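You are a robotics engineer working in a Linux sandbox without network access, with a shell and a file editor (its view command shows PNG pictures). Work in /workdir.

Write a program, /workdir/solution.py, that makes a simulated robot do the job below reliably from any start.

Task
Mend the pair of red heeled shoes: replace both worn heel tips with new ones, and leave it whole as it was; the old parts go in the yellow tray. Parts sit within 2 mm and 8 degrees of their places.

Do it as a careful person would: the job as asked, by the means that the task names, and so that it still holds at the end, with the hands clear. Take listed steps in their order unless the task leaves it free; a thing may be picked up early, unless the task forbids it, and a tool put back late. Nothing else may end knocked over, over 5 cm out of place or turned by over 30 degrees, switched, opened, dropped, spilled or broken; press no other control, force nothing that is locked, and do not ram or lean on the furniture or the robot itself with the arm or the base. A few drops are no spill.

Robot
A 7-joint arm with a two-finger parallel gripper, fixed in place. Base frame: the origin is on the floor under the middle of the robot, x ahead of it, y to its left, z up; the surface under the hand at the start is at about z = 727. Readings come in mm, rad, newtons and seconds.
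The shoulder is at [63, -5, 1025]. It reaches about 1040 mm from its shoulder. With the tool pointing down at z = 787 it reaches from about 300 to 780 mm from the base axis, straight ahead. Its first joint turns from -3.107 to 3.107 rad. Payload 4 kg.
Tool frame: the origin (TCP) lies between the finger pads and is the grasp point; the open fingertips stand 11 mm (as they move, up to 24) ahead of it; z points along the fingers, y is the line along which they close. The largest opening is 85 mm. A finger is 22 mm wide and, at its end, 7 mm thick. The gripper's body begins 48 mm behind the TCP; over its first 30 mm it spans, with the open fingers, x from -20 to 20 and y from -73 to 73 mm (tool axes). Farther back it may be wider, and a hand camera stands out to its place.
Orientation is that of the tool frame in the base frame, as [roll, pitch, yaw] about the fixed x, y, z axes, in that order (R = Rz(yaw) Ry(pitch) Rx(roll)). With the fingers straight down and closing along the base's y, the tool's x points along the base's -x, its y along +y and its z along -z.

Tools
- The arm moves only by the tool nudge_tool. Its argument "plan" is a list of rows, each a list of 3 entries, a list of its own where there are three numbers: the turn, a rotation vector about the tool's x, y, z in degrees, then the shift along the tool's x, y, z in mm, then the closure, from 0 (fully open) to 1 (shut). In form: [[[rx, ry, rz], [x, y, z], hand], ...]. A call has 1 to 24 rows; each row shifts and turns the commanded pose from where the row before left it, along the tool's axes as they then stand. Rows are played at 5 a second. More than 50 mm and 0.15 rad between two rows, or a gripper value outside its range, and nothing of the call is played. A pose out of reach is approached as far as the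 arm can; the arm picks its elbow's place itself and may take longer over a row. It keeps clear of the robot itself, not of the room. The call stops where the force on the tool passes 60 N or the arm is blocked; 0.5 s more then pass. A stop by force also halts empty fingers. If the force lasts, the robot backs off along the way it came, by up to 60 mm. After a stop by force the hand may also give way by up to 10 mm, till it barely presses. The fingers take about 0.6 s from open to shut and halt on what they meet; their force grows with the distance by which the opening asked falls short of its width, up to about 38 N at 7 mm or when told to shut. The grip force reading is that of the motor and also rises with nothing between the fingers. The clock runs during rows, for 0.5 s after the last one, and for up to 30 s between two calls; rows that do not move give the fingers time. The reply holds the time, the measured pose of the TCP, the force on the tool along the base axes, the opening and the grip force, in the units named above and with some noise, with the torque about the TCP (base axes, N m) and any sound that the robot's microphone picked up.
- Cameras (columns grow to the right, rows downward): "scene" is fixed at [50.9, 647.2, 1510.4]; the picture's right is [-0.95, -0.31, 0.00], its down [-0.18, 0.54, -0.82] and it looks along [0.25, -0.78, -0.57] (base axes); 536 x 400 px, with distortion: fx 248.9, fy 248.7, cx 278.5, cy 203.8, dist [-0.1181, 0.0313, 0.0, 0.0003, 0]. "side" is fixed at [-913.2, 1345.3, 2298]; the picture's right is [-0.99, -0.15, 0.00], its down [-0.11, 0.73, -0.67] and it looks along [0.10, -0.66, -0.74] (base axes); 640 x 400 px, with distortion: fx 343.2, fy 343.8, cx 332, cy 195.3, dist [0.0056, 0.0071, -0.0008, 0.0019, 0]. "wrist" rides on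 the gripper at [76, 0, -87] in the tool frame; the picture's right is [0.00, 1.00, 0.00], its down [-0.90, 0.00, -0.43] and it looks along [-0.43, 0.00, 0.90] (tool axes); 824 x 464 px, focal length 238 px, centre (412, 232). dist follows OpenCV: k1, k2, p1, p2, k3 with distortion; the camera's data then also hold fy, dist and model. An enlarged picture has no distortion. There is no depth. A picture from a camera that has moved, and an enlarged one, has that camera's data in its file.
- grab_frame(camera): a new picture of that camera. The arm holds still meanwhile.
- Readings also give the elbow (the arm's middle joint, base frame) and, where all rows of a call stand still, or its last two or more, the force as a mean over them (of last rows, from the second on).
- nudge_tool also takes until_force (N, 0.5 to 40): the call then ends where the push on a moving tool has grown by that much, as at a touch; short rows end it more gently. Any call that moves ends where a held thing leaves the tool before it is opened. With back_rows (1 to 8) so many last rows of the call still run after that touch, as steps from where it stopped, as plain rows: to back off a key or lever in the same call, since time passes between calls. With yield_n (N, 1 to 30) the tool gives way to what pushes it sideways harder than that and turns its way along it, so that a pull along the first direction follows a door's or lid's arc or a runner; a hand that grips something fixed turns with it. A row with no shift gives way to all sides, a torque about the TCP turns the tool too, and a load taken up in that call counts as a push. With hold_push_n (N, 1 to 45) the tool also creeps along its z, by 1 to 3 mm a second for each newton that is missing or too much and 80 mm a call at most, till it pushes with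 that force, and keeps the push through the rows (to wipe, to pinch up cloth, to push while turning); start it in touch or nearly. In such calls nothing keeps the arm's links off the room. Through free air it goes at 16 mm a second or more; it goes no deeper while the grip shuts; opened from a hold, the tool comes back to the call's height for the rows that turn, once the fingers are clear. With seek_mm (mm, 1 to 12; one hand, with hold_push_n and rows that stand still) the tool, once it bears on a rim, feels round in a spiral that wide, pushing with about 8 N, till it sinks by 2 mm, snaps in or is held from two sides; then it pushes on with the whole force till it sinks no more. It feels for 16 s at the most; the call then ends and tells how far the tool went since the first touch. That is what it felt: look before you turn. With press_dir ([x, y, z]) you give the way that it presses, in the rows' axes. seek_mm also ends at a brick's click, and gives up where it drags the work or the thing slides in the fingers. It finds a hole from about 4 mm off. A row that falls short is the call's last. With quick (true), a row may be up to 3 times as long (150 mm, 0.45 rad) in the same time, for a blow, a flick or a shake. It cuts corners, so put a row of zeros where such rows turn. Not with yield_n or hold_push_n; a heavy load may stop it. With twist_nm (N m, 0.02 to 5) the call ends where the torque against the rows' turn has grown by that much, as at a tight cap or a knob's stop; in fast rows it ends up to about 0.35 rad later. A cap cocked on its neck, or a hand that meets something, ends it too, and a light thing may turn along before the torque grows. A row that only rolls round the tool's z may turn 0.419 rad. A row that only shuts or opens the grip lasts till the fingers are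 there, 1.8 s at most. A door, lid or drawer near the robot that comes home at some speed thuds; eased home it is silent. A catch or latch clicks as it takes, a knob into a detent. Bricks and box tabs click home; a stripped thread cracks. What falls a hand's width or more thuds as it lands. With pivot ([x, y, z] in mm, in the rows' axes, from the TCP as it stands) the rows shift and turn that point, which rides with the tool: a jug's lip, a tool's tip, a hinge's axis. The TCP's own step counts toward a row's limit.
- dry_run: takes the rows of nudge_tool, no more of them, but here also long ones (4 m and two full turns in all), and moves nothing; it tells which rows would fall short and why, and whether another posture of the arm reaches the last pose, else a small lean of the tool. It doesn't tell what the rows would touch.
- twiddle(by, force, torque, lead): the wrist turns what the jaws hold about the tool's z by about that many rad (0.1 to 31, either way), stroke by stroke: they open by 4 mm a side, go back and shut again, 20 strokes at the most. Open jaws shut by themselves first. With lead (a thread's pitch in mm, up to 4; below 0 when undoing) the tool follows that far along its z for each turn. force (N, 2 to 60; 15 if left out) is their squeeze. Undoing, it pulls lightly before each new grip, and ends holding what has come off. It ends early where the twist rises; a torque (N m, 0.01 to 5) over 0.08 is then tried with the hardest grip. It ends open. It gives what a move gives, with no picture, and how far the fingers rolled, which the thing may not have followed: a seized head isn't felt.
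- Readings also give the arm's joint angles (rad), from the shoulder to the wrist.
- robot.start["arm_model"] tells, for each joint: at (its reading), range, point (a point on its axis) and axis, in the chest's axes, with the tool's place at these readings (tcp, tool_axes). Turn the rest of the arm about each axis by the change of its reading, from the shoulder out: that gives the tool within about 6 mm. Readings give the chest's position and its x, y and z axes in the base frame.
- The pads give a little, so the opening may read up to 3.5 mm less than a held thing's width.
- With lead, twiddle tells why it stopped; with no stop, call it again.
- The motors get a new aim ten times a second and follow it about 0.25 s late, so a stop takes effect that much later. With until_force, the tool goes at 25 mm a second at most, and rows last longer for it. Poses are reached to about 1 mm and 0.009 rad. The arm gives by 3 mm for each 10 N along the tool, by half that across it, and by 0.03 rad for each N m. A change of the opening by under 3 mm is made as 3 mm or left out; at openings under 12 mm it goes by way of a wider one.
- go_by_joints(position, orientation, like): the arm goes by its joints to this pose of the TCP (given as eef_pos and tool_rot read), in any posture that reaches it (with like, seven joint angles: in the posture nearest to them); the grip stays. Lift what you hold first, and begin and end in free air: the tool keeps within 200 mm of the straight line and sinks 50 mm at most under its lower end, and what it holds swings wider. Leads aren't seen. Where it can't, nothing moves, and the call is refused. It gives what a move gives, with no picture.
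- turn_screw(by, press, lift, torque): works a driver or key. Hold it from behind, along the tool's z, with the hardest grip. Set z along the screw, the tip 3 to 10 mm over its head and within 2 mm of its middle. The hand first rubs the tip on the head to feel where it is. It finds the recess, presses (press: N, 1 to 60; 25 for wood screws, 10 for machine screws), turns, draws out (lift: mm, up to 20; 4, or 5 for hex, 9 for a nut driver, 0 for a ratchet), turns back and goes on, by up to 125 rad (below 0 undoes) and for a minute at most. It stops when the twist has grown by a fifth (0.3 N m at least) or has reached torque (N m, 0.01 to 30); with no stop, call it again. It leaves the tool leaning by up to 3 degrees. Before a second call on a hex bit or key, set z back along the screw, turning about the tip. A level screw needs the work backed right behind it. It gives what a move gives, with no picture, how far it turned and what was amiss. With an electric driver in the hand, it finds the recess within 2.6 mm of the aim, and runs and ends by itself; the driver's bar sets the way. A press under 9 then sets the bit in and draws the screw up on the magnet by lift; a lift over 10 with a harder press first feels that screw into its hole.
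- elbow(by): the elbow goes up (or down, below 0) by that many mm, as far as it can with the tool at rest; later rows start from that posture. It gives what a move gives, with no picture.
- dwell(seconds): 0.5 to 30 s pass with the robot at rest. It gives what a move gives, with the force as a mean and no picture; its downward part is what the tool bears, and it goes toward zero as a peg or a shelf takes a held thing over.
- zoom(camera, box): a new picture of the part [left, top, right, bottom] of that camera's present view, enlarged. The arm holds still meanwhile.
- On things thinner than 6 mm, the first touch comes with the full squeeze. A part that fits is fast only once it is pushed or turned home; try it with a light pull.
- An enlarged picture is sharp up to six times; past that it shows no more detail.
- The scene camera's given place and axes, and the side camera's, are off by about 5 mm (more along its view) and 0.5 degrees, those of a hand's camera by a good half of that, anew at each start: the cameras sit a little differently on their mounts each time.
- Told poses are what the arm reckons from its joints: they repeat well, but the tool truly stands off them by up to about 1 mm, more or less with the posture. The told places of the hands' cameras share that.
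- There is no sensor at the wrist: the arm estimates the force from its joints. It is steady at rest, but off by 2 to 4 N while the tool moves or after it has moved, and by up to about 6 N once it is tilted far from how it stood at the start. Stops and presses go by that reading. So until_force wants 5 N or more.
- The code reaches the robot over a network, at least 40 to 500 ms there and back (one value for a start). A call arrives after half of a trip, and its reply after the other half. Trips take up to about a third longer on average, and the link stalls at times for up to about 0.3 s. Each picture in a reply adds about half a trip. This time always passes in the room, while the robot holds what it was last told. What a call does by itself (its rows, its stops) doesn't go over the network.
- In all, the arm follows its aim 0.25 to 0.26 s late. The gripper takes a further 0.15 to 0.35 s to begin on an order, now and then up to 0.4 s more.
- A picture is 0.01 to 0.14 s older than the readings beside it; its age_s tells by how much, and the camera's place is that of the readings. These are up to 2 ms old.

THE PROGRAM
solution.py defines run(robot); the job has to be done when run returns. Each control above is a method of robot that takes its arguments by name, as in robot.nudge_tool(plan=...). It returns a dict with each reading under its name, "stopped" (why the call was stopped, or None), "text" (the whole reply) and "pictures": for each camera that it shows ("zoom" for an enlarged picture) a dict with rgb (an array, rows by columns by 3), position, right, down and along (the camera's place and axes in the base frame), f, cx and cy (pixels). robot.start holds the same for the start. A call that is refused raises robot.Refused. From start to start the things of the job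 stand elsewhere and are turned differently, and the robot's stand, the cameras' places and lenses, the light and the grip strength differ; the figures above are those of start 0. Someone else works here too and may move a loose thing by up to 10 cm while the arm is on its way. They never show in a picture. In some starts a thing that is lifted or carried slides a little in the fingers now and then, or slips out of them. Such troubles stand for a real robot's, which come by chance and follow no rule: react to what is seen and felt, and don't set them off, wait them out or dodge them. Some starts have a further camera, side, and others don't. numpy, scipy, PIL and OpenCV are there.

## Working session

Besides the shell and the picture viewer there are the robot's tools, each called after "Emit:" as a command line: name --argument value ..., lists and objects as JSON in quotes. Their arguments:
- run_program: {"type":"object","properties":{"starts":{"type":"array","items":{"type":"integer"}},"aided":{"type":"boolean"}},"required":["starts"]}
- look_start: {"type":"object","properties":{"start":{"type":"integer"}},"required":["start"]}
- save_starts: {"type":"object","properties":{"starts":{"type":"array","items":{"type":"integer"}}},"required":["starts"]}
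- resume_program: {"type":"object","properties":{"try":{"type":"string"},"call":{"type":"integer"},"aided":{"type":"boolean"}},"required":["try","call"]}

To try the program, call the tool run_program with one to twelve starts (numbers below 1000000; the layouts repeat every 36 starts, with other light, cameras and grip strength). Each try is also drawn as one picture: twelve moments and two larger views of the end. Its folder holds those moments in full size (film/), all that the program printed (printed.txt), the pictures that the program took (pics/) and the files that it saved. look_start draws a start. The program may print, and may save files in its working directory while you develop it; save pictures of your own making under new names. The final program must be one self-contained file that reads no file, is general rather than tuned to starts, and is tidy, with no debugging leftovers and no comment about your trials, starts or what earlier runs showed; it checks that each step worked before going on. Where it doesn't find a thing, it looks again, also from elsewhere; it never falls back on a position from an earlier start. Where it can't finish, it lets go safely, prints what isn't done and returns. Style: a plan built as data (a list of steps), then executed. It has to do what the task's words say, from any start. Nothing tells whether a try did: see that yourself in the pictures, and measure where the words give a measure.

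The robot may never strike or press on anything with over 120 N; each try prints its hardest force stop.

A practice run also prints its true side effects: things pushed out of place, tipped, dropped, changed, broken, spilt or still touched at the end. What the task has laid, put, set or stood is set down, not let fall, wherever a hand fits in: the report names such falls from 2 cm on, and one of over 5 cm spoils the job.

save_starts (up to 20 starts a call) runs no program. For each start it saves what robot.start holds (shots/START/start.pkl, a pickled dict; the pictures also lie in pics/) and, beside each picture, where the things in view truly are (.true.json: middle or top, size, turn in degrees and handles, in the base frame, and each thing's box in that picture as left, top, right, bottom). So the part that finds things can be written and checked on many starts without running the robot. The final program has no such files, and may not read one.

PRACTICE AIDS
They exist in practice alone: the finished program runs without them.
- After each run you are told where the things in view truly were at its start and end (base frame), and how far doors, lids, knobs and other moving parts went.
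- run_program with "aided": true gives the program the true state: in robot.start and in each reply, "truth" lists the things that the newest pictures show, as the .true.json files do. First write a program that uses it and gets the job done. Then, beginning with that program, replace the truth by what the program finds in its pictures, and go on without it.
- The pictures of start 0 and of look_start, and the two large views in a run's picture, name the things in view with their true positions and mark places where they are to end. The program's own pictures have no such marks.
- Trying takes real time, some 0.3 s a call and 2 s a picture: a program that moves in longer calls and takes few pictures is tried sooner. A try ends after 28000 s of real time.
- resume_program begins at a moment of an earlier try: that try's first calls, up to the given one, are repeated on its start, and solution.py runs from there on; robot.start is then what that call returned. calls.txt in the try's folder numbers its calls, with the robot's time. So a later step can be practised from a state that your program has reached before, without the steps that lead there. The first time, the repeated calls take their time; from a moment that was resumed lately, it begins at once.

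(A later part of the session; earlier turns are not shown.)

```bash
cd /workdir && cat src/g_job.py
```

```text
# ---------------------------------------------------------------- the job

MODELS = {WORN: worn_tip_edges, NEW: new_tip_edges}
HANDICAP = {WORN: 0.13, NEW: 0.0}  # an outline without ribs is more easily met by chance
LOOKOUTS = [(70, 200), (-65, 0), (140, 170), (70, -200), (-40, 220), (-40, -220), (140, -170), (60, 0), (60, -360),
            (-40, 450), (140, 290)]
FREE_OPENING = 56.0


class Job:
    """The steps of the repair, and what is known so far about the things on the bench."""

    def __init__(self, robot):
        self.arm = Arm(robot)
        self.eye = Eye(robot, self.arm)
        self.sketches = {kind: Sketches(model) for kind, model in MODELS.items()}
        self.bench = self.tray = self.held = self.lost_at = self.pale = None
        self.seats, self.heels, self.clicked = {}, {}, set()
        self.loose = []
        self.failed = []  # tool poses at which gripping or setting down went amiss

    # -------- moving about

    def room(self, without=None, with_tips=True):
        others = [(tip.frame, TIP) for tip in self.loose if with_tips and tip is not without]
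        others += [(self.seats[side], TIP) for side, state in self.heels.items() if state != BARE and side != without]
        return Room(self.bench, others + ([] if self.tray is None else [(self.tray.frame, TRAY)]))

    def planner(self, without=None):
        return Planner(self.arm, self.room(without), self.failed)

    def check_grip(self):
        if self.held and self.arm.width < self.held.width - 4:
            self.arm.grip()
            if self.arm.width < 5:
                kind, self.held, self.lost_at = self.held.kind, None, self.arm.tool[:3, 3]
                raise Mishap(f"a {kind} tip slipped out of the fingers")
            self.held.width = self.arm.width

    def check(self, arrived):
        """Raise a mishap if the held tip is gone or the arm did not get there."""
        reason = self.arm.stopped or "out of reach"
        self.check_grip()
        if not arrived:
            raise Mishap(f"the arm did not get through ({reason})")

    def rise(self):
        if self.arm.tool[2, 3] < self.bench[2, 3] + TRAVEL_HEIGHT - 10:
            self.check(self.arm.through(self.planner().way_up(self.arm.tool)[1:]))

    def off_the_wall(self, tool):
        """The pose, drawn back to where the hand has room to turn."""
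        excess = apply(inverse(self.bench), tool[:3, 3])[0] - 60
        return self.arm.nearest(shifted(tool, -max(excess, 0) * self.bench[:3, 0]))

    def travel(self, goal):
        """Go over everything to a pose at travel height."""
        self.rise()
        self.arm.unwind()
        self.check_grip()
        if self.arm.elbow_sag() > 80:
            self.arm.move_elbow(self.arm.elbow_sag() - 15)
        if self.arm.elbow_sag() > 80 or self.arm.faces_away() and not self.held:
            self.stretch()
        if abs(self.arm.turn_to(goal)) > 0.3:
            for stop in (self.off_the_wall(self.arm.tool), self.off_the_wall(goal)):
                if apart(stop, self.arm.tool)[0] > 5 or apart(stop, self.arm.tool)[1] > 0.3:
                    self.check(self.arm.swing(stop))
        if apart(goal, self.arm.tool)[0] > 3 or apart(goal, self.arm.tool)[1] > 0.025:
            self.check(self.arm.swing(goal))

    def stretch(self):
        """High up and away from the bench, bring the arm back into its usual posture."""
        bearing = self.arm.posture(self.bench @ pose(axes=DOWN))[0]
        place = self.arm.shoulder * (1, 1, 0) + 380 * rot(bearing * Z) @ X + (self.bench[2, 3] + 340) * Z
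        self.check(self.arm.line(pose(place, self.arm.aim[:3, :3])))
        with contextlib.suppress(self.arm.robot.Refused):
            self.arm.regain_posture(pose(place, hand_axes(bearing)))
        self.check(not self.arm.stopped)

    def approach(self, tool):
        """Go to the last stop before this pose."""
        way = self.planner().way_up(tool)[:2:-1]
        self.travel(way[0])
        self.check(self.arm.through(way[1:]))

    def turn_for(self, goal):
        """Turn the held tip the way that this pose needs it while it is still low over the bench."""
        if not self.arm.is_wound() and abs(self.arm.turn_to(goal)) > 0.4:
            self.check(self.arm.play(self.planner().low_turn(goal, self.held)))

    def carry(self, goal):
        """Take the held tip over everything to this pose, in a single move unless the hand has to turn."""
        planner = self.planner()
        if self.arm.is_wound() or abs(self.arm.turn_to(goal)) > 0.5:
            self.travel(planner.overhead(goal))
        self.check(self.arm.through([planner.overhead(self.arm.aim), planner.overhead(goal), goal], 40))

    def look_from(self, x, y):
        """Bring the camera over this point of the bench, or as near as the arm gets."""
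        place = apply(self.bench, (min(x, 150) - 76, y, TRAVEL_HEIGHT))
        self.travel(self.arm.nearest(pose(place, hand_axes(heading(self.bench)))))

    # -------- looking

    def find_shoes(self):
        """Look round for the two heels, then measure them from close by."""
        self.arm.open_to(FREE_OPENING)
        for bearing in (0.15, 0.8, -0.6, 1.4, -1.2):
            out = rot(bearing * Z) @ X
            place = self.arm.shoulder * (1, 1, 0) + 330 * out + (BENCH_HEIGHT + 370) * Z
            self.check(self.arm.swing(pose(place, hand_axes(bearing, 0.4 * np.cross(out, Z)))))
            self.eye.calibrate()
            for guess in bench_guesses(self.eye.whole(), 3):
                seats = {side: seat_of(guess, side) for side in (LEFT, RIGHT)}
                view = self.eye.close_up([seat[:3, 3] for seat in seats.values()], 32)
                seats = {side: find_upright(view, plate_edges, seat, 8, 0.16) for side, seat in seats.items()}
                if min(agreement(view, plate_edges, seat) for seat in seats.values()) > 0.5:
                    if self.measure_shoes(bench_under(seats)):
                        return
                    break
        raise Trouble("the shoes are not in sight")

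    def measure_shoes(self, bench):
        views = {LEFT: [], RIGHT: []}
        seats = {side: seat_of(bench, side) for side in views}
        for y, height in ((0, 280), (60, TRAVEL_HEIGHT), (-60, TRAVEL_HEIGHT)):
            self.check(self.arm.swing(self.arm.nearest(pose(apply(bench, (-50, y, height)), hand_axes(heading(bench))))))
            for side, seat in seats.items():
                views[side].append(self.eye.close_up(seat[:3, 3], 30))
                seats[side] = find_upright(views[side][-1], plate_edges, seat, 4, 0.08)
                if agreement(views[side][-1], plate_edges, seats[side]) < 0.62:
                    return False
        self.seats = {side: fit(views[side], plate_edges, seat, UPRIGHT, (1.5, 1, 0.7)) for side, seat in seats.items()}
        self.bench = bench_under(self.seats)
        self.seats = {side: seat_of(self.bench, side) for side in views}
        self.pale = min(face_tone(views[side][-1], seat) for side, seat in self.seats.items())
        self.heels = {side: self.read_heel(side, views[side][-1])[0] for side in views}
        return True

    def read_heel(self, side, view=None):
        """What is on a heel, and the pose of the tip that is there or belongs there."""
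        seat = self.seats[side]
        view = view or self.eye.close_up(seat[:3, 3], 32)
        bare = find_upright(view, bare_heel_edges, seat, 3, 0, 1.5)
        if min(hole.mean() for hole in np.split(support(view, bare_heel_edges, bare, (MARK,))[1], 2)) > 0.5:
            return BARE, bare
        _, tip = scan(view, new_tip_edges, shifted(seat, 5 * Z), lattice((X, Y, Z), (1, 1, 6), 1.0))
        tip = fit([view], new_tip_edges, tip, (2, 2, 4, 0.03, 0.03, 0.1), (1.5, 1, 0.7, 0.5))
        if agreement(view, new_tip_edges, tip, (MARK,)) > 0.6:
            return NEW, tip
        if face_tone(view, seat) > self.pale - 0.3:
            return WORN, seat
        raise Mishap("the picture does not show what is on the heel")

    def inspect_heel(self, side):
        self.look_from(35, side * HEEL_GAP / 2)
        self.heels[side], tip = self.read_heel(side)
        return tip

    def locate_tray(self):
        """Find the tray, look at it from straight above, and return that picture."""
        last = (20, -200) if self.tray is None else apply(inverse(self.bench), self.tray.frame[:3, 3])[:2]
        for spot in [last] + sorted(LOOKOUTS, key=lambda other: np.linalg.norm(np.subtract(other, last))):
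            for _ in range(3):
                self.look_from(*spot)
                view = self.eye.whole()
                tray = find_tray(view, Room(self.bench))
                if tray is None:
                    break
                spot, before = apply(inverse(self.bench), tray.frame[:3, 3])[:2], spot
                if tray.share > 0.7 and np.linalg.norm(spot - before) < 30:
                    self.tray = tray
                    return view
        raise Trouble("the yellow tray is not in sight")

    def is_scrapped(self, tip):
        return tip.kind == WORN and is_over(self.tray, tip.frame[:3, 3])

    def examine(self, kind, point, least=0.6, expected=()):
        """Take a close picture of this point; returns the tip of this kind that lies there, or None."""
        view = self.eye.close_up(point, 42)
        frame = find_tip(view, self.room(with_tips=False), self.sketches[kind], point, expected)
        found = Tip(kind, frame, likeness(view, MODELS[kind], frame) - HANDICAP[kind])
        lowest = apply(frame, TIP_HULL)[:, 2].min() - self.bench[2, 3]
        is_pale = face_tone(view, frame) > self.pale - 0.45
        off_the_rack = in_sight(frame[:3, 3] + 99 * Z, frame[:3, 3] - 99 * Z, self.bench, FIXTURES["stud rack"])
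        if not (found.quality >= least and -8 < lowest < 32 and is_pale == (kind == WORN) and off_the_rack):
            return None
        sunk = max(TRAY_FLOOR * is_over(self.tray, frame[:3, 3]) - 0.5 - lowest, 0)
        found.frame = shifted(frame, sunk * (view.eye - frame[:3, 3]) / (view.eye[2] - frame[2, 3]))
        self.loose = [tip for tip in self.loose if apart(tip.frame, frame)[0] > 16] + [found]
        return found

    def examine_again(self, tip, least):
        self.loose = [other for other in self.loose if other is not tip]
        return self.examine(tip.kind, apply(tip.frame, Sketches.MIDDLE), least, [tip.frame])

    def tips_in_view(self, view, kind, least, wanted):
        """Examine the likely spots of one picture in turn, and yield the tips that are found."""
        seen = []
        for score, point in tip_spots(view, Room(self.bench), kind):
            if score > least and wanted(point) and all(np.linalg.norm(point - other) > 22 for other in seen):
                tip = self.examine(kind, point)
                if tip:
                    seen.append(tip.frame[:3, 3])
                    yield tip

    def search(self, kind, count):
        """Go over the bench for so many tips of this kind that are still to be dealt with, first quickly, then with care."""
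        def wanted(point):
            return (np.linalg.norm(point - apply(self.bench, (*spot, 0))) < 260
                    and all(np.linalg.norm(point - tip.frame[:3, 3]) > 22 for tip in found))

        known = [tip.frame[:3, 3] for tip in reversed(self.loose) if tip.kind == kind and not self.is_scrapped(tip)]
        hints = [self.planner().lookout(pose(point)) for point in [self.lost_at] + known if point is not None]
        self.loose, found = [tip for tip in self.loose if tip.kind != kind or self.is_scrapped(tip)], []
        for (least, sure), spot in itertools.product(((0.28, 0.69), (0.14, 0.6)), hints + LOOKOUTS):
            self.look_from(*spot)
            for glimpse in itertools.filterfalse(self.is_scrapped, list(self.tips_in_view(self.eye.whole(), kind, least, wanted))):
                self.look_from(*self.planner().lookout(glimpse.frame))
                found = [tip for tip in found + [self.examine_again(glimpse, sure)] if tip in self.loose]
                if len(found) == count:
                    return found
        if not found:
            raise Trouble(f"no loose {kind} tip is in sight")
        return found

    def measure_held(self):
        """Look how the tip sits in the fingers now."""
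        view = self.eye.close_up(apply(self.arm.tool @ inverse(self.held.grasp), Sketches.MIDDLE), 30)
        tool = self.eye.tool_of(view)
        frame, quality = find_held(view, MODELS[self.held.kind], tool, tool @ inverse(self.held.grasp))
        if quality < 0.5:
            return False
        self.held.grasp, self.held.width = inverse(frame) @ tool, self.arm.width
        return True

    def count_in_tray(self, most):
        view = self.locate_tray()
        self.loose = [tip for tip in self.loose if tip.kind != WORN]
        return len(list(itertools.islice(self.tips_in_view(view, WORN, 0.15, lambda p: is_over(self.tray, p)), most)))

    # -------- handling

    def close_on(self, kind, frame, tool, width):
        """Move in from the last stop and grip a tip where it has this width."""
        opening = self.arm.width
        self.failed.append(tool)
        self.check(self.arm.through(self.planner().way_up(tool)[3:1:-1]))
        self.arm.feel(tool, 9)
        if apart(self.arm.tool, tool)[0] > 2.5:
            raise Mishap("the fingers met something on the way in")
        self.arm.grip()
        if not 5 < self.arm.width < width + 3:
            self.arm.open_to(opening)
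            raise Mishap("the fingers did not close on the tip")
        self.failed.pop()
        self.held = Hold(kind, inverse(frame) @ self.arm.tool, self.arm.width)

    def pick_up(self, tip, seat=None):
        """Grip a loose tip, after a last look at it from just above, and carry it away from the bench's edges."""
        for slack in (1, 1.6, 2.5):
            planned, choice = tip.frame, self.planner(tip).grasp_for(tip.frame, seat)
            if choice.tool is None:
                raise Trouble(f"the fingers have no room round the {tip.kind} tip")
            gap, turn = apart(self.arm.tool, choice.tool)
            if gap > 45 or turn > 0.15:
                self.rise()
                self.arm.set_opening(choice.opening)
                self.approach(choice.tool)
            self.lost_at = planned[:3, 3]
            tip = self.examine_again(tip, 0.5)
            if tip and np.less(apart(tip.frame, planned), (4 * slack, 0.15 * slack)).all():
                break
            if not tip or tip.quality < 0.69:
                raise Mishap("the tip is no longer where it lay")
        else:
            raise Mishap("the tip's pose stays uncertain")
        tools = [blend(choice.tool, tip.frame @ inverse(planned) @ choice.tool, share) for share in (1, 0.7, 0.35)]
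        tool = next((tool for tool in tools if self.room(tip).clearance([tool], choice.opening) > -0.4), choice.tool)
        self.arm.open_to(choice.opening)
        self.close_on(tip.kind, tip.frame, tool, choice.width)
        self.loose.remove(tip)
        self.lost_at = None
        self.check(self.arm.through(self.planner().way_inland(self.held), 30))
        self.measure_held()

    def set_down(self, choice):
        """From the last stop, lower the held tip onto its place, let go and leave."""
        def lowest():
            return apply(choice.tool @ inverse(self.held.grasp), TIP_HULL)[:, 2].min()

        planned = lowest()
        self.measure_held()
        tool = shifted(choice.tool, max(planned - lowest(), 0) * Z)
        self.check(self.arm.line(self.planner().way_up(tool)[2]))
        self.arm.feel(shifted(tool, -Z), 8)
        self.check_grip()
        if apart(self.arm.tool, tool)[0] > 12:
            self.failed.append(tool)
            self.arm.line(self.planner().way_up(tool)[3])
            raise Mishap("the tip met something on the way down")
        self.loose.append(Tip(self.held.kind, self.arm.tool @ inverse(self.held.grasp)))
        self.held = None
        self.arm.open_to(choice.opening)
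        self.rise()

    def lay_aside(self, seat=None):
        """Lay the held tip on an open part of the bench, as near to tread up as can be."""
        planner = self.planner()
        choice = planner.place_on_bench(self.held, self.tray, seat)
        if choice.tool is None:
            raise Trouble("there is no room to lay the tip down")
        last_stop = planner.way_up(choice.tool)[3]
        stops = planner.low_way(last_stop, self.held)
        if stops:
            self.check(self.arm.through(stops))
        else:
            self.turn_for(last_stop)
            self.carry(last_stop)
        self.set_down(choice)

    def pull_off(self, side):
        """Grip the worn tip on a heel and pull it straight up."""
        seat = self.seats[side]
        choice = self.planner(side).grasp_to_pull(seat)
        if choice.tool is None:
            raise Trouble("the heel is out of reach")
        self.arm.set_opening(choice.opening)
        self.approach(choice.tool)
        self.close_on(WORN, seat, choice.tool, choice.width)
        pulled = self.arm.tug()
        if not pulled and self.arm.width > 5:
            self.arm.move_elbow(-120)  # with the elbow out, the shoulder has more force to spare
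            pulled = self.arm.tug()
        if not pulled or self.arm.width < 5:
            self.held, self.lost_at = None, seat[:3, 3]
            self.arm.open_to(FREE_OPENING)
            self.inspect_heel(side)
            raise Mishap("the worn tip did not come off in the fingers")
        self.heels[side] = BARE

    def put_in_tray(self):
        taken = [tip.frame for tip in self.loose if is_over(self.tray, tip.frame[:3, 3])]
        for trusted in (False, False, True):
            choice = self.planner().place_in_tray(self.tray.frame, self.held, taken)
            if choice.tool is None:
                raise Trouble("the tray is out of reach")
            self.carry(self.planner().way_up(choice.tool)[3])
            if trusted or tray_misfit(self.eye.whole(), self.tray) < 0.13:
                break
            self.locate_tray()
        self.set_down(choice)

    def take_new_tip(self, seat):
        """Get a new tip into the fingers so that it can go on this seat."""
        for _ in range(6):
            if self.held and self.held.kind == NEW and self.planner().can_seat(seat, self.held.grasp, self.held.width):
                return
            if self.held:
                self.lay_aside(seat)
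            tips = self.find_new_tips()
            costs = [self.planner(tip).grasp_for(tip.frame, seat, False).cost + 50 * max(0.78 - tip.quality, 0) for tip in tips]
            self.pick_up(tips[np.argmin(costs)], seat)
        raise Mishap("the new tip does not sit right in the fingers")

    def insert(self, side):
        """Put the held tip's pins into the heel's holes, push it home and let go; after a miss, measure the heel anew."""
        seat = self.seats[side]
        self.turn_for(seat @ self.held.grasp)
        for _ in range(3):
            if not self.measure_held() or not self.planner().can_seat(seat, self.held.grasp, self.held.width):
                break
            home = seat @ self.held.grasp
            self.carry(shifted(home, 16 * Z))
            self.arm.seek(-Z, 40, 4)
            self.check_grip()
            self.note_click(side)
            if side in self.clicked or self.arm.tool[2, 3] - home[2, 3] < 9:
                self.held, self.heels[side] = None, NEW
                self.arm.open_to(self.arm.width + 12)
                return
            self.carry(shifted(home, 50 * Z - 35 * unit(home[:3, 0] * (1, 1, 0))))
            self.heels[side], seat = self.read_heel(side)
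            if self.heels[side] != BARE:
                break
        self.lay_aside(seat)
        raise Mishap("the new tip did not go into the heel")

    def note_click(self, side):
        if any("snap" in sound or "click" in sound for sound in self.arm.sounds):
            self.clicked.add(side)

    def press_home(self, side):
        """Press on the tread with shut fingers."""
        choice = self.planner(side).pose_to_press(self.seats[side])
        if choice.tool is None:
            raise Trouble("the heel is out of reach")
        self.arm.grip()
        self.approach(choice.tool)
        self.arm.line(shifted(choice.tool, -2 * Z), 4, until_force=7)
        self.arm.press(30, 50)
        self.note_click(side)
        self.rise()

    # -------- steps

    def find_new_tips(self):
        return self.search(NEW, sum(state != NEW for state in self.heels.values()))

    def remove_worn_tip(self, side):
        if self.tray is None:
            self.locate_tray()
        if self.heels[side] == WORN and not self.held:
            self.pull_off(side)
        self.scrap_worn_tips()

    def scrap_worn_tips(self):
        """See to it that every worn tip that is off its heel lies in the tray."""
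        due = sum(state != WORN for state in self.heels.values())
        if self.held and self.held.kind == NEW:
            self.lay_aside()
        while self.held or self.count_in_tray(due) < due:
            if not self.held:
                self.pick_up(*self.search(WORN, 1))
            self.put_in_tray()

    def fit_new_tip(self, side):
        if not self.held:
            self.inspect_heel(side)
        if self.heels[side] == WORN:
            self.remove_worn_tip(side)
        if self.heels[side] == BARE:
            self.take_new_tip(self.seats[side])
            self.insert(side)
        tip = self.inspect_heel(side)
        if self.heels[side] == NEW and (side not in self.clicked or tip[2, 3] - self.seats[side][2, 3] > 1.0):
            self.press_home(side)
            tip = self.inspect_heel(side)
        if self.heels[side] != NEW or apart(tip, self.seats[side])[0] > 2.2:
            self.clicked.discard(side)
            self.lost_at = tip[:3, 3]
            raise Mishap("the new tip does not sit on the heel")

    def empty_hand(self):
        """Lay down what a step that failed has left in the fingers, at worst on whatever is below them."""
        if self.held:
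            try:
                self.lay_aside()
            except (Mishap, Trouble, self.arm.robot.Refused):
                self.arm.feel(shifted(self.arm.tool, (self.bench[2, 3] - self.arm.tool[2, 3]) * Z), 8)
                self.held = None
                self.arm.open_to(self.arm.width + 12)

    def clear_hand(self):
        self.rise()
        self.arm.set_opening(FREE_OPENING)
        self.travel(self.arm.nearest(pose(apply(self.bench, (-70, 0, 280)), hand_axes(heading(self.bench)))))


PLAN = [
    ("find the shoes", Job.find_shoes, ()),
    ("find the new tips", Job.find_new_tips, ()),
    ("move the left worn tip to the tray", Job.remove_worn_tip, (LEFT,)),
    ("move the right worn tip to the tray", Job.remove_worn_tip, (RIGHT,)),
    ("fit a new tip on the left heel", Job.fit_new_tip, (LEFT,)),
    ("fit a new tip on the right heel", Job.fit_new_tip, (RIGHT,)),
    ("see that the worn tips are still in the tray", Job.scrap_worn_tips, ()),
    ("let go of anything that is still held", Job.empty_hand, ()),
    ("take the hand clear", Job.clear_hand, ()),
]
ATTEMPTS = 8


def attempt(job, step, arguments):
    """Do a step, trying again after mishaps; returns why it is not done, or None."""
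    for _ in range(ATTEMPTS):
        try:
            step(job, *arguments)
            return None
        except (Mishap, job.arm.robot.Refused) as mishap:
            reason = str(mishap)
            print(f"Trying again: {reason}.")
        except Trouble as trouble:
            return str(trouble)
    return reason


def run(robot):
    job = Job(robot)
    undone = []
    for name, step, arguments in PLAN:
        reason = attempt(job, step, arguments)
        if reason:
            undone.append(f"Not done: {name} ({reason}).")
        if job.bench is None:
            break
    print("\n".join(undone) or "Both heels have new tips, and the worn ones are in the yellow tray.")
```

```bash
cd /workdir && cat dev/exp9.py; cat dev/trace.py; cat lg; cat sm; ls runs | tail -15; ls runs/049_start81; wc -l runs/049_start81/log.txt
```

```text
_sq = square_grasps
def square_grasps():
    for g, w, c in _sq():
        for extra in (9, 7, 5):
            yield shifted(g, -extra * Z), w, c + (9 - extra) * 0.5
def overhang(g, w): return 0
def _shuttle(job):
    job.take_new_tip(job.seats[LEFT])
    a = job.arm.tool
    for k in range(14):
        job.check(job.arm.through([shifted(a, 40 * Z), shifted(a, 40 * Z - 30 * job.bench[:3, 0]), a] * 2, 20))
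        job.measure_held()
    job.lay_aside(job.seats[LEFT])
ATTEMPTS = 2
PLAN = [PLAN[0], ('tray', lambda job: job.locate_tray() and None, ())] + [(f'shuttle {k}', _shuttle, ()) for k in range(3)]


# ======================= dev tracing (not part of the final program)
import time as _time
np.set_printoptions(precision=1, suppress=True, linewidth=200)
_log = open('log.txt', 'w'); _print = print
def print(*a, **k):
    _print(*a, **k)
    if 'file' not in k: _print('##', *a, file=_log)
_depth = [0]; _job = [None]; _clock = [0.0]; _calls = [0]; _kept = {}
def _f(v):
    if isinstance(v, np.ndarray) and v.shape == (4, 4):
        b = _job[0].bench
        T = v if b is None else inverse(b) @ v
        return f'<{T[:3,3]} {Rotation.from_matrix(T[:3,:3]).as_euler("xyz", degrees=True).round()}>'
    if isinstance(v, np.ndarray) and v.shape == (3,):
        b = _job[0].bench
        return str(v if b is None else apply(inverse(b), v))
    if isinstance(v, Tip): return f'Tip({v.kind},{_f(v.frame)})'
    if isinstance(v, (tuple, list)): return '(' + ', '.join(_f(x) for x in v) + ')'
    if isinstance(v, (float, np.floating)): return f'{v:.2f}'
    if isinstance(v, View): return 'view'
    if isinstance(v, Choice): return _f(v.tool)
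    if callable(v): return 'fn'
    return str(v)
def _say(*a): print(f'{_calls[0]:3d} {_clock[0]:6.1f}', '  ' * _depth[0] + ' '.join(str(x) for x in a), file=_log, flush=True)
def _trace(cls, name, enter=True):
    f = getattr(cls, name)
    def g(self, *a, **k):
        if cls is Job: _job[0] = self
        if enter: _say(name, *[_f(x) for x in a])
        _depth[0] += 1
        try: r = f(self, *a, **k)
        finally: _depth[0] -= 1
        if not enter: _say(name, *[_f(x) for x in a], '->', _f(r))
        elif r is not None: _say(name, '->', _f(r))
        if name in ('measure_held', 'close_on') and self.held:
            T = inverse(self.held.grasp); _say('  held', T[:3, 3].round(2), np.degrees(rotvec(DOWN @ T[:3, :3])), 'w', self.arm.width)
        if name == 'find_shoes':
            _say('bench', self.bench[:3, 3], round(np.degrees(heading(self.bench)), 1), _f(list(self.seats.values())), self.heels, 'pale', self.pale, 'mount', self.eye.mount[:3, 3])
        if name == 'locate_tray': _say('  tray', _f(self.tray.frame), self.tray.share, self.tray.level)
        return r
    setattr(cls, name, g)
for _n in ('find_shoes', 'remove_worn_tip', 'fit_new_tip', 'clear_hand', 'empty_hand', 'pull_off', 'put_in_tray', 'search', 'pick_up', 'lay_aside',
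           'insert', 'press_home', 'push_down', 'close_on', 'set_down', 'look_closely', 'check_all', 'drag', 'stretch'):
    if hasattr(Job, _n): _trace(Job, _n)
for _n in ('examine', 'read_heel', 'measure_held', 'locate_tray', 'count_in_tray', 'measure_shoes'):
    if hasattr(Job, _n): _trace(Job, _n, False)
def _ptrace(name):
    f = getattr(Planner, name)
    def g(self, *a, **k):
        t0 = _time.process_time(); r = f(self, *a, **k)
        if name == 'grasp_for' and len(a) > 2: return r
        g = ''
        if r.tool is not None and name.startswith('grasp'):
            G = inverse(a[0]) @ r.tool; g = f'{G[:3,3]} lean {np.degrees(lean_of(G)):.0f} yaw {np.degrees(yaw_and_lean(G)[0]):.0f}'
        _say(name, _f(r.cost), _f(r.opening), _f(r.tool), g, f'{_time.process_time()-t0:.1f}s'); return r
    setattr(Planner, name, g)
for _n in ('grasp_for', 'grasp_to_pull', 'place_on_bench', 'place_in_tray'): _ptrace(_n)
_note = Arm.note; _hot = [0]
def _note2(self, reply):
    _note(self, reply); self.text = reply['text']; _clock[0] = reply['time']
    if reply is not self.robot.start: _calls[0] += 1
    heard = [l for l in reply['text'].splitlines() if l.startswith('heard')]
    _peak[0] = max(_peak[0], -self.force[2])
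    if _job[0] and (self.stopped or heard or 'out of reach' in self.text or np.abs(self.force).max() > 7):
        _say('  !', self.stopped and self.stopped[:90], heard, 'F', self.force, 'w', self.width, _f(self.tool), 'aim z', _f(self.aim[2, 3] - self.tool[2, 3]), 'SHORT ' + str(self.joints) if 'out of reach' in self.text else '')
Arm.note = _note2
for _n in ('whole', 'close_up'):
    def _mk(f):
        def g(self, *a):
            v = f(self, *a); _calls[0] += 1; v.call = _calls[0]
            _kept[_calls[0]] = (v.frame, v.f, v.centre, cv2.imencode('.png', v.rgb)[1], self.arm.tool, self.arm.width, a); return v
        return g
    setattr(Eye, _n, _mk(getattr(Eye, _n)))
_ft = find_tip
def find_tip(view, room, sketches, near, e=()):
    r = _ft(view, room, sketches, near, e); _say('  find_tip', _f(r), 'agree', _f(agreement(view, sketches.model, r)), 'tone', _f(face_tone(view, r))); return r
_fh = find_held
def find_held(view, model, tool, guess):
    r = _fh(view, model, tool, guess); _say('  find_held moved', _f(apart(r[0], guess)), 'agree', _f(r[1])); return r
_tm = tray_misfit
def tray_misfit(*a):
    r = _tm(*a); _say('tray_misfit', _f(r)); return r
_trace(Job, 'approach')
_seek = Arm.seek
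def _seek2(self, *a):
    _seek(self, *a); _say('SEEK', [l for l in self.text.splitlines() if l.startswith(('the tool went', 'stopped', 'heard', 'mean'))], _f(self.tool), 'F', self.force)
Arm.seek = _seek2
_me = Arm.move_elbow
def _me2(self, by):
    _me(self, by); _say('ELBOW', by, self.joints)
Arm.move_elbow = _me2
_tug = Arm.tug; _peak = [0]
def _tug2(self):
    _peak[0] = 0; _hot[0] = 1; q = np.array(self.joints); d = np.linalg.norm((self.tool[:3, 3] - self.shoulder)[:2])
    r = _tug(self); _hot[0] = 0; _say('TUG', r, 'peak', _peak[0], 'dist', round(d), str(q.round(2).tolist())); return r
Arm.tug = _tug2
_run = run
def run(robot):
    import pickle
    try: _run(robot)
    finally:
        j = _job[0]; pickle.dump(dict(views=_kept, bench=j.bench, seats=j.seats, tray=j.tray and j.tray.frame), open('data.pkl', 'wb'))
PLAN = [(n, getattr(Job, s.__name__), a) for n, s, a in PLAN]
_unw = Arm.unwind
def _unw2(self):
    q = self.joints; c = _calls[0]; r = _unw(self)
    if _calls[0] != c: _say('UNWIND', r, _calls[0] - c, np.round(q, 2).tolist(), '->', np.round(self.joints, 2).tolist(), 'lean', round(np.degrees(lean_of(self.tool))))
    return r
Arm.unwind = _unw2

def _wtrace(name):
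    f = getattr(Planner, name)
    def g(self, *a):
        r = f(self, *a); _say(name, len(r), *[_f(p[:3, 3]) for p in r[-3:]]); return r
    setattr(Planner, name, g)
for _n in ('way_inland', 'low_turn'): _wtrace(_n)
#!/bin/bash
# condensed log: lg run [from-pattern]
cut -c1-${W:-170} /workdir/runs/$1/log.txt | sed -n "/${2:-find_shoes}/,\$p" | grep -v "look_closely\|search ->\|examine.*-> Tip\|measure_held -> True\|! None \[\]\|pick_up\|set_down\|locate_tray\|! stopped in row 3: it sank\|close_on" | sed 's/  */ /g'
#!/usr/bin/env python
import sys,glob,re,os
for r in sorted(glob.glob(f'/workdir/runs/{sys.argv[1]}_*'),key=lambda r:int(r.split('start')[-1])):
    s=open(r+'/log.txt').read()
    F=[[float(x) for x in m.split()] for m in re.findall(r' F \[([^\]]*)\]',s)]
    ends=re.findall(r'read_heel -?1 -> \(new, <\[([^\]]*)\]',s)
    mv=[m for m in re.findall(r'find_held moved \(([\d.]+), ([\d.]+)\) agree ([\d.]+)',s) if float(m[0])>4 or float(m[1])>.25 or float(m[2])<.65]
    print(r.split('start')[-1],'snap',len(re.findall(r"! .*heard: snap",s)),'thud',s.count('thud'),'press',s.count(' press_home'),'lay',s.count(' lay_aside'),'stretch',s.count(' stretch'),'elbow',s.count('ELBOW'),'short',s.count('SHORT'),
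      'maxF',max(max(map(abs,f)) for f in F) if F else 0,'z',[e.split()[2] for e in ends],'misfit',max(re.findall(r'tray_misfit ([\d.]+)',s) or [0]),'held',mv)
048_start81
048_start84
048_start85
048_start86
048_start87
048_start88
048_start89
048_start90
048_start91
049_start50
049_start60
049_start61
049_start81
049_start87
049_start90
calls.txt
data.pkl
film
film.png
log.txt
pics
printed.txt
solution.py
129 runs/049_start81/log.txt
```

```bash
cd /workdir && cut -c1-230 runs/049_start81/log.txt | grep -v "measure_held\|find_held\|  held" | tail -75
```

```text
  0    0.0 find_shoes
 15   17.7     read_heel 1 view -> (worn, <[  0.   52.  149.8] [0. 0. 0.]>)
 15   17.7     read_heel -1 view -> (worn, <[  0.  -52.  149.8] [0. 0. 0.]>)
 15   17.7   measure_shoes <[-2.4 -3.7  4.5] [0. 0. 1.]> -> True
 15   17.7 bench [316.4 385.  723.1] 50.5 (<[  0.   52.  149.8] [0. 0. 0.]>, <[  0.  -52.  149.8] [0. 0. 0.]>) {1: 'worn', -1: 'worn'} pale 5.344616889953613 mount [ 3.2  3.1 -8.7]
 17   19.9 locate_tray -> view
 17   19.9   tray <[  22. -200.    0.] [0. 0. 0.]> 1.0 0.46487534
 17   19.9 search new 2
 20   23.8       find_tip <[-77.9  79.1  20.9] [  0.   0. -76.]> agree 0.87 tone 4.49
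 20   23.8   examine new [-68.  80.  14.] -> Tip(new,<[-77.9  79.1  20.9] [  0.   0. -76.]>)
 21   23.8       find_tip <[ 64.9 257.7  19. ] [ 0.  2. 61.]> agree 0.95 tone 4.59
 21   23.8   examine new [ 64. 260.  14.] -> Tip(new,<[ 64.9 257.5  19.8] [ 0.  2. 61.]>)
 23   27.6       find_tip <[-78.1  79.2  19.4] [  0.   0. -77.]> agree 0.96 tone 4.57
 23   27.6   examine new [-77.9  79.1  16.4] 0.69 (<[-77.9  79.1  20.9] [  0.   0. -76.]>) -> Tip(new,<[-78.1  79.2  19.5] [  0.   0. -77.]>)
 25   31.1       find_tip <[ 64.8 257.4  19.2] [-0.  0. 61.]> agree 0.96 tone 4.56
 25   31.1   examine new [ 64.8 257.4  15.3] 0.69 (<[ 64.9 257.5  19.8] [ 0.  2. 61.]>) -> Tip(new,<[ 64.9 257.4  19.5] [-0.  0. 61.]>)
 25   31.1 search -> (Tip(new,<[-78.1  79.2  19.5] [  0.   0. -77.]>), Tip(new,<[ 64.9 257.4  19.5] [-0.  0. 61.]>))
 25   31.1 pick_up Tip(new,<[ 64.9 257.4  19.5] [-0.  0. 61.]>) <[  0.   52.  149.8] [0. 0. 0.]>
 25   31.1   grasp_for 1.38 46.00 <[ 70.1 254.4  25.6] [-180.  -15.  151.]> [ 0.  -6.1  6.1] lean 15 yaw 90 0.1s
 25   31.1   approach <[ 70.1 254.4  25.6] [-180.  -15.  151.]>
 29   40.5       find_tip <[ 65.3 257.4  19.4] [ 0.  0. 61.]> agree 0.95 tone 4.35
 29   40.5   examine new [ 64.9 257.4  15. ] 0.50 (<[ 64.9 257.4  19.5] [-0.  0. 61.]>) -> Tip(new,<[ 65.2 257.4  19.5] [ 0.  0. 61.]>)
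 29   40.5   close_on new <[ 65.2 257.4  19.5] [ 0.  0. 61.]> <[ 70.5 254.5  25.6] [-180.  -15.  151.]> 34.00
 32   46.3   way_inland 4 [ 70.8 254.5  37.5] [ 70.8 254.5  61.5] [ 60.  215.   61.5]
 41   63.7   ! stopped in row 13: the held thing left the tool; the commanded pose is now the measured on [] F [-1.   0.   0.1] w 0.0 <[ 42.6 214.   84.4] [180. -15. 151.]> aim z -23.58 
## Trying again: a new tip slipped out of the fingers.
 41   63.7 search new 2
 45   71.9       find_tip <[-77.7  79.3  20.9] [  0.   0. -76.]> agree 0.86 tone 4.51
 45   71.9   examine new [-70.  78.  14.] -> Tip(new,<[-77.7  79.3  20.9] [  0.   0. -76.]>)
 46   71.9       find_tip <[ 21.8 229.   16.5] [ 90.  -3. 147.]> agree 0.75 tone 4.52
 46   71.9   examine new [ 20. 224.  14.] -> Tip(new,<[ 21.8 229.   16.5] [ 90.  -3. 147.]>)
 48   75.6       find_tip <[-78.3  78.8  19.3] [  0.   0. -77.]> agree 0.96 tone 4.56
 48   75.6   examine new [-77.7  79.3  16.4] 0.69 (<[-77.7  79.3  20.9] [  0.   0. -76.]>) -> Tip(new,<[-78.3  78.8  19.5] [  0.   0. -77.]>)
 50   78.9       find_tip <[ 20.7 229.   15.9] [ 90.  -0. 147.]> agree 0.79 tone 4.52
 50   78.9   examine new [ 19.3 225.2  16.5] 0.69 (<[ 21.8 229.   16.5] [ 90.  -3. 147.]>) -> Tip(new,<[ 20.8 229.   16.5] [ 90.  -0. 147.]>)
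 50   78.9 search -> (Tip(new,<[-78.3  78.8  19.5] [  0.   0. -77.]>), Tip(new,<[ 20.8 229.   16.5] [ 90.  -0. 147.]>))
 50   78.9 pick_up Tip(new,<[-78.3  78.8  19.5] [  0.   0. -77.]>) <[  0.   52.  149.8] [0. 0. 0.]>
 50   78.9   grasp_for 3.87 46.00 <[-82.2  77.9  26. ] [ 180.   10. -167.]> [-0.  -4.1  6.5] lean 10 yaw -90 0.1s
 50   78.9   approach <[-82.2  77.9  26. ] [ 180.   10. -167.]>
 54   90.8       find_tip <[-78.1  78.3  20.2] [  0.   0. -77.]> agree 0.92 tone 4.65
 54   90.8   examine new [-78.3  78.8  15. ] 0.50 (<[-78.3  78.8  19.5] [  0.   0. -77.]>) -> Tip(new,<[-78.1  78.3  20.2] [  0.   0. -77.]>)
 54   90.8   close_on new <[-78.1  78.3  20.2] [  0.   0. -77.]> <[-82.1  77.4  26.7] [ 180.   10. -167.]> 34.00
 57   95.8   way_inland 4 [ -82.2 -160.8   39.4] [ -82.2 -160.8   63.4] [  60.  -319.9   63.4]
 58  100.9     ! stopped in row 18: the arm was blocked; the commanded pose is now the measured one [] F [ 0.9 -0.2 -0.4] w 32.5 <[  37.1 -283.3   65.6] [-180.   10. -167.]> aim z -38.82 
## Trying again: the arm did not get through (stopped in row 18: the arm was blocked; the commanded pose is now the measured one).
 65  115.1   ! stopped in row 7: the arm was blocked (upper arm on something outside); the commanded pose [] F [-0.6  0.2  0.6] w 32.5 <[  22.5 -283.    86.1] [-180.   10. -166.]> aim z -20.22 
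## Trying again: the arm did not get through (stopped in row 7: the arm was blocked (upper arm on something outside); the commanded pose is now the measured one).
 66  117.9   ! stopped in row 7: the arm was blocked (upper arm on something outside); the commanded pose [] F [ 0.1 -0.3 -0.1] w 32.5 <[   2.4 -277.   115.5] [-179.   10. -167.]> aim z -29.40 
## Trying again: the arm did not get through (stopped in row 7: the arm was blocked (upper arm on something outside); the commanded pose is now the measured one).
 94  176.8 lay_aside <[  0.   52.  149.8] [0. 0. 0.]>
 94  176.8   place_on_bench 0.85 44.50 <[  33.8 -326.5   28.3] [180.  11. 100.]>  0.5s
 95  180.5     ! stopped in row 5: the arm was blocked (upper arm on something outside); the commanded pose [] F [0.  0.4 1.3] w 32.5 <[  19.3 -292.8   99.8] [-178.   10. -166.]> aim z 15.78 
## Trying again: the arm did not get through (stopped in row 5: the arm was blocked (upper arm on something outside); the commanded pose is now the measured one).
100  190.9   ! stopped in row 8: the arm was blocked; the commanded pose is now the measured one [] F [ 0.7 -0.8  0.4] w 32.5 <[   4.4 -293.3  120.4] [-178.   10. -166.]> aim z -20.12 
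## Trying again: the arm did not get through (stopped in row 8: the arm was blocked; the commanded pose is now the measured one).
## Not done: shuttle 0 (the arm did not get through (stopped in row 18: the arm was blocked; the commanded pose is now the measured one)).
Not done: shuttle 1 (the arm did not get through (stopped in row 7: the arm was blocked (upper arm on something outside); the commanded pose is now the measured one)).
Not done: shuttle 2 (the arm did not get through (stopped in row 8: the arm was blocked; the commanded pose is now the measured one)).
```

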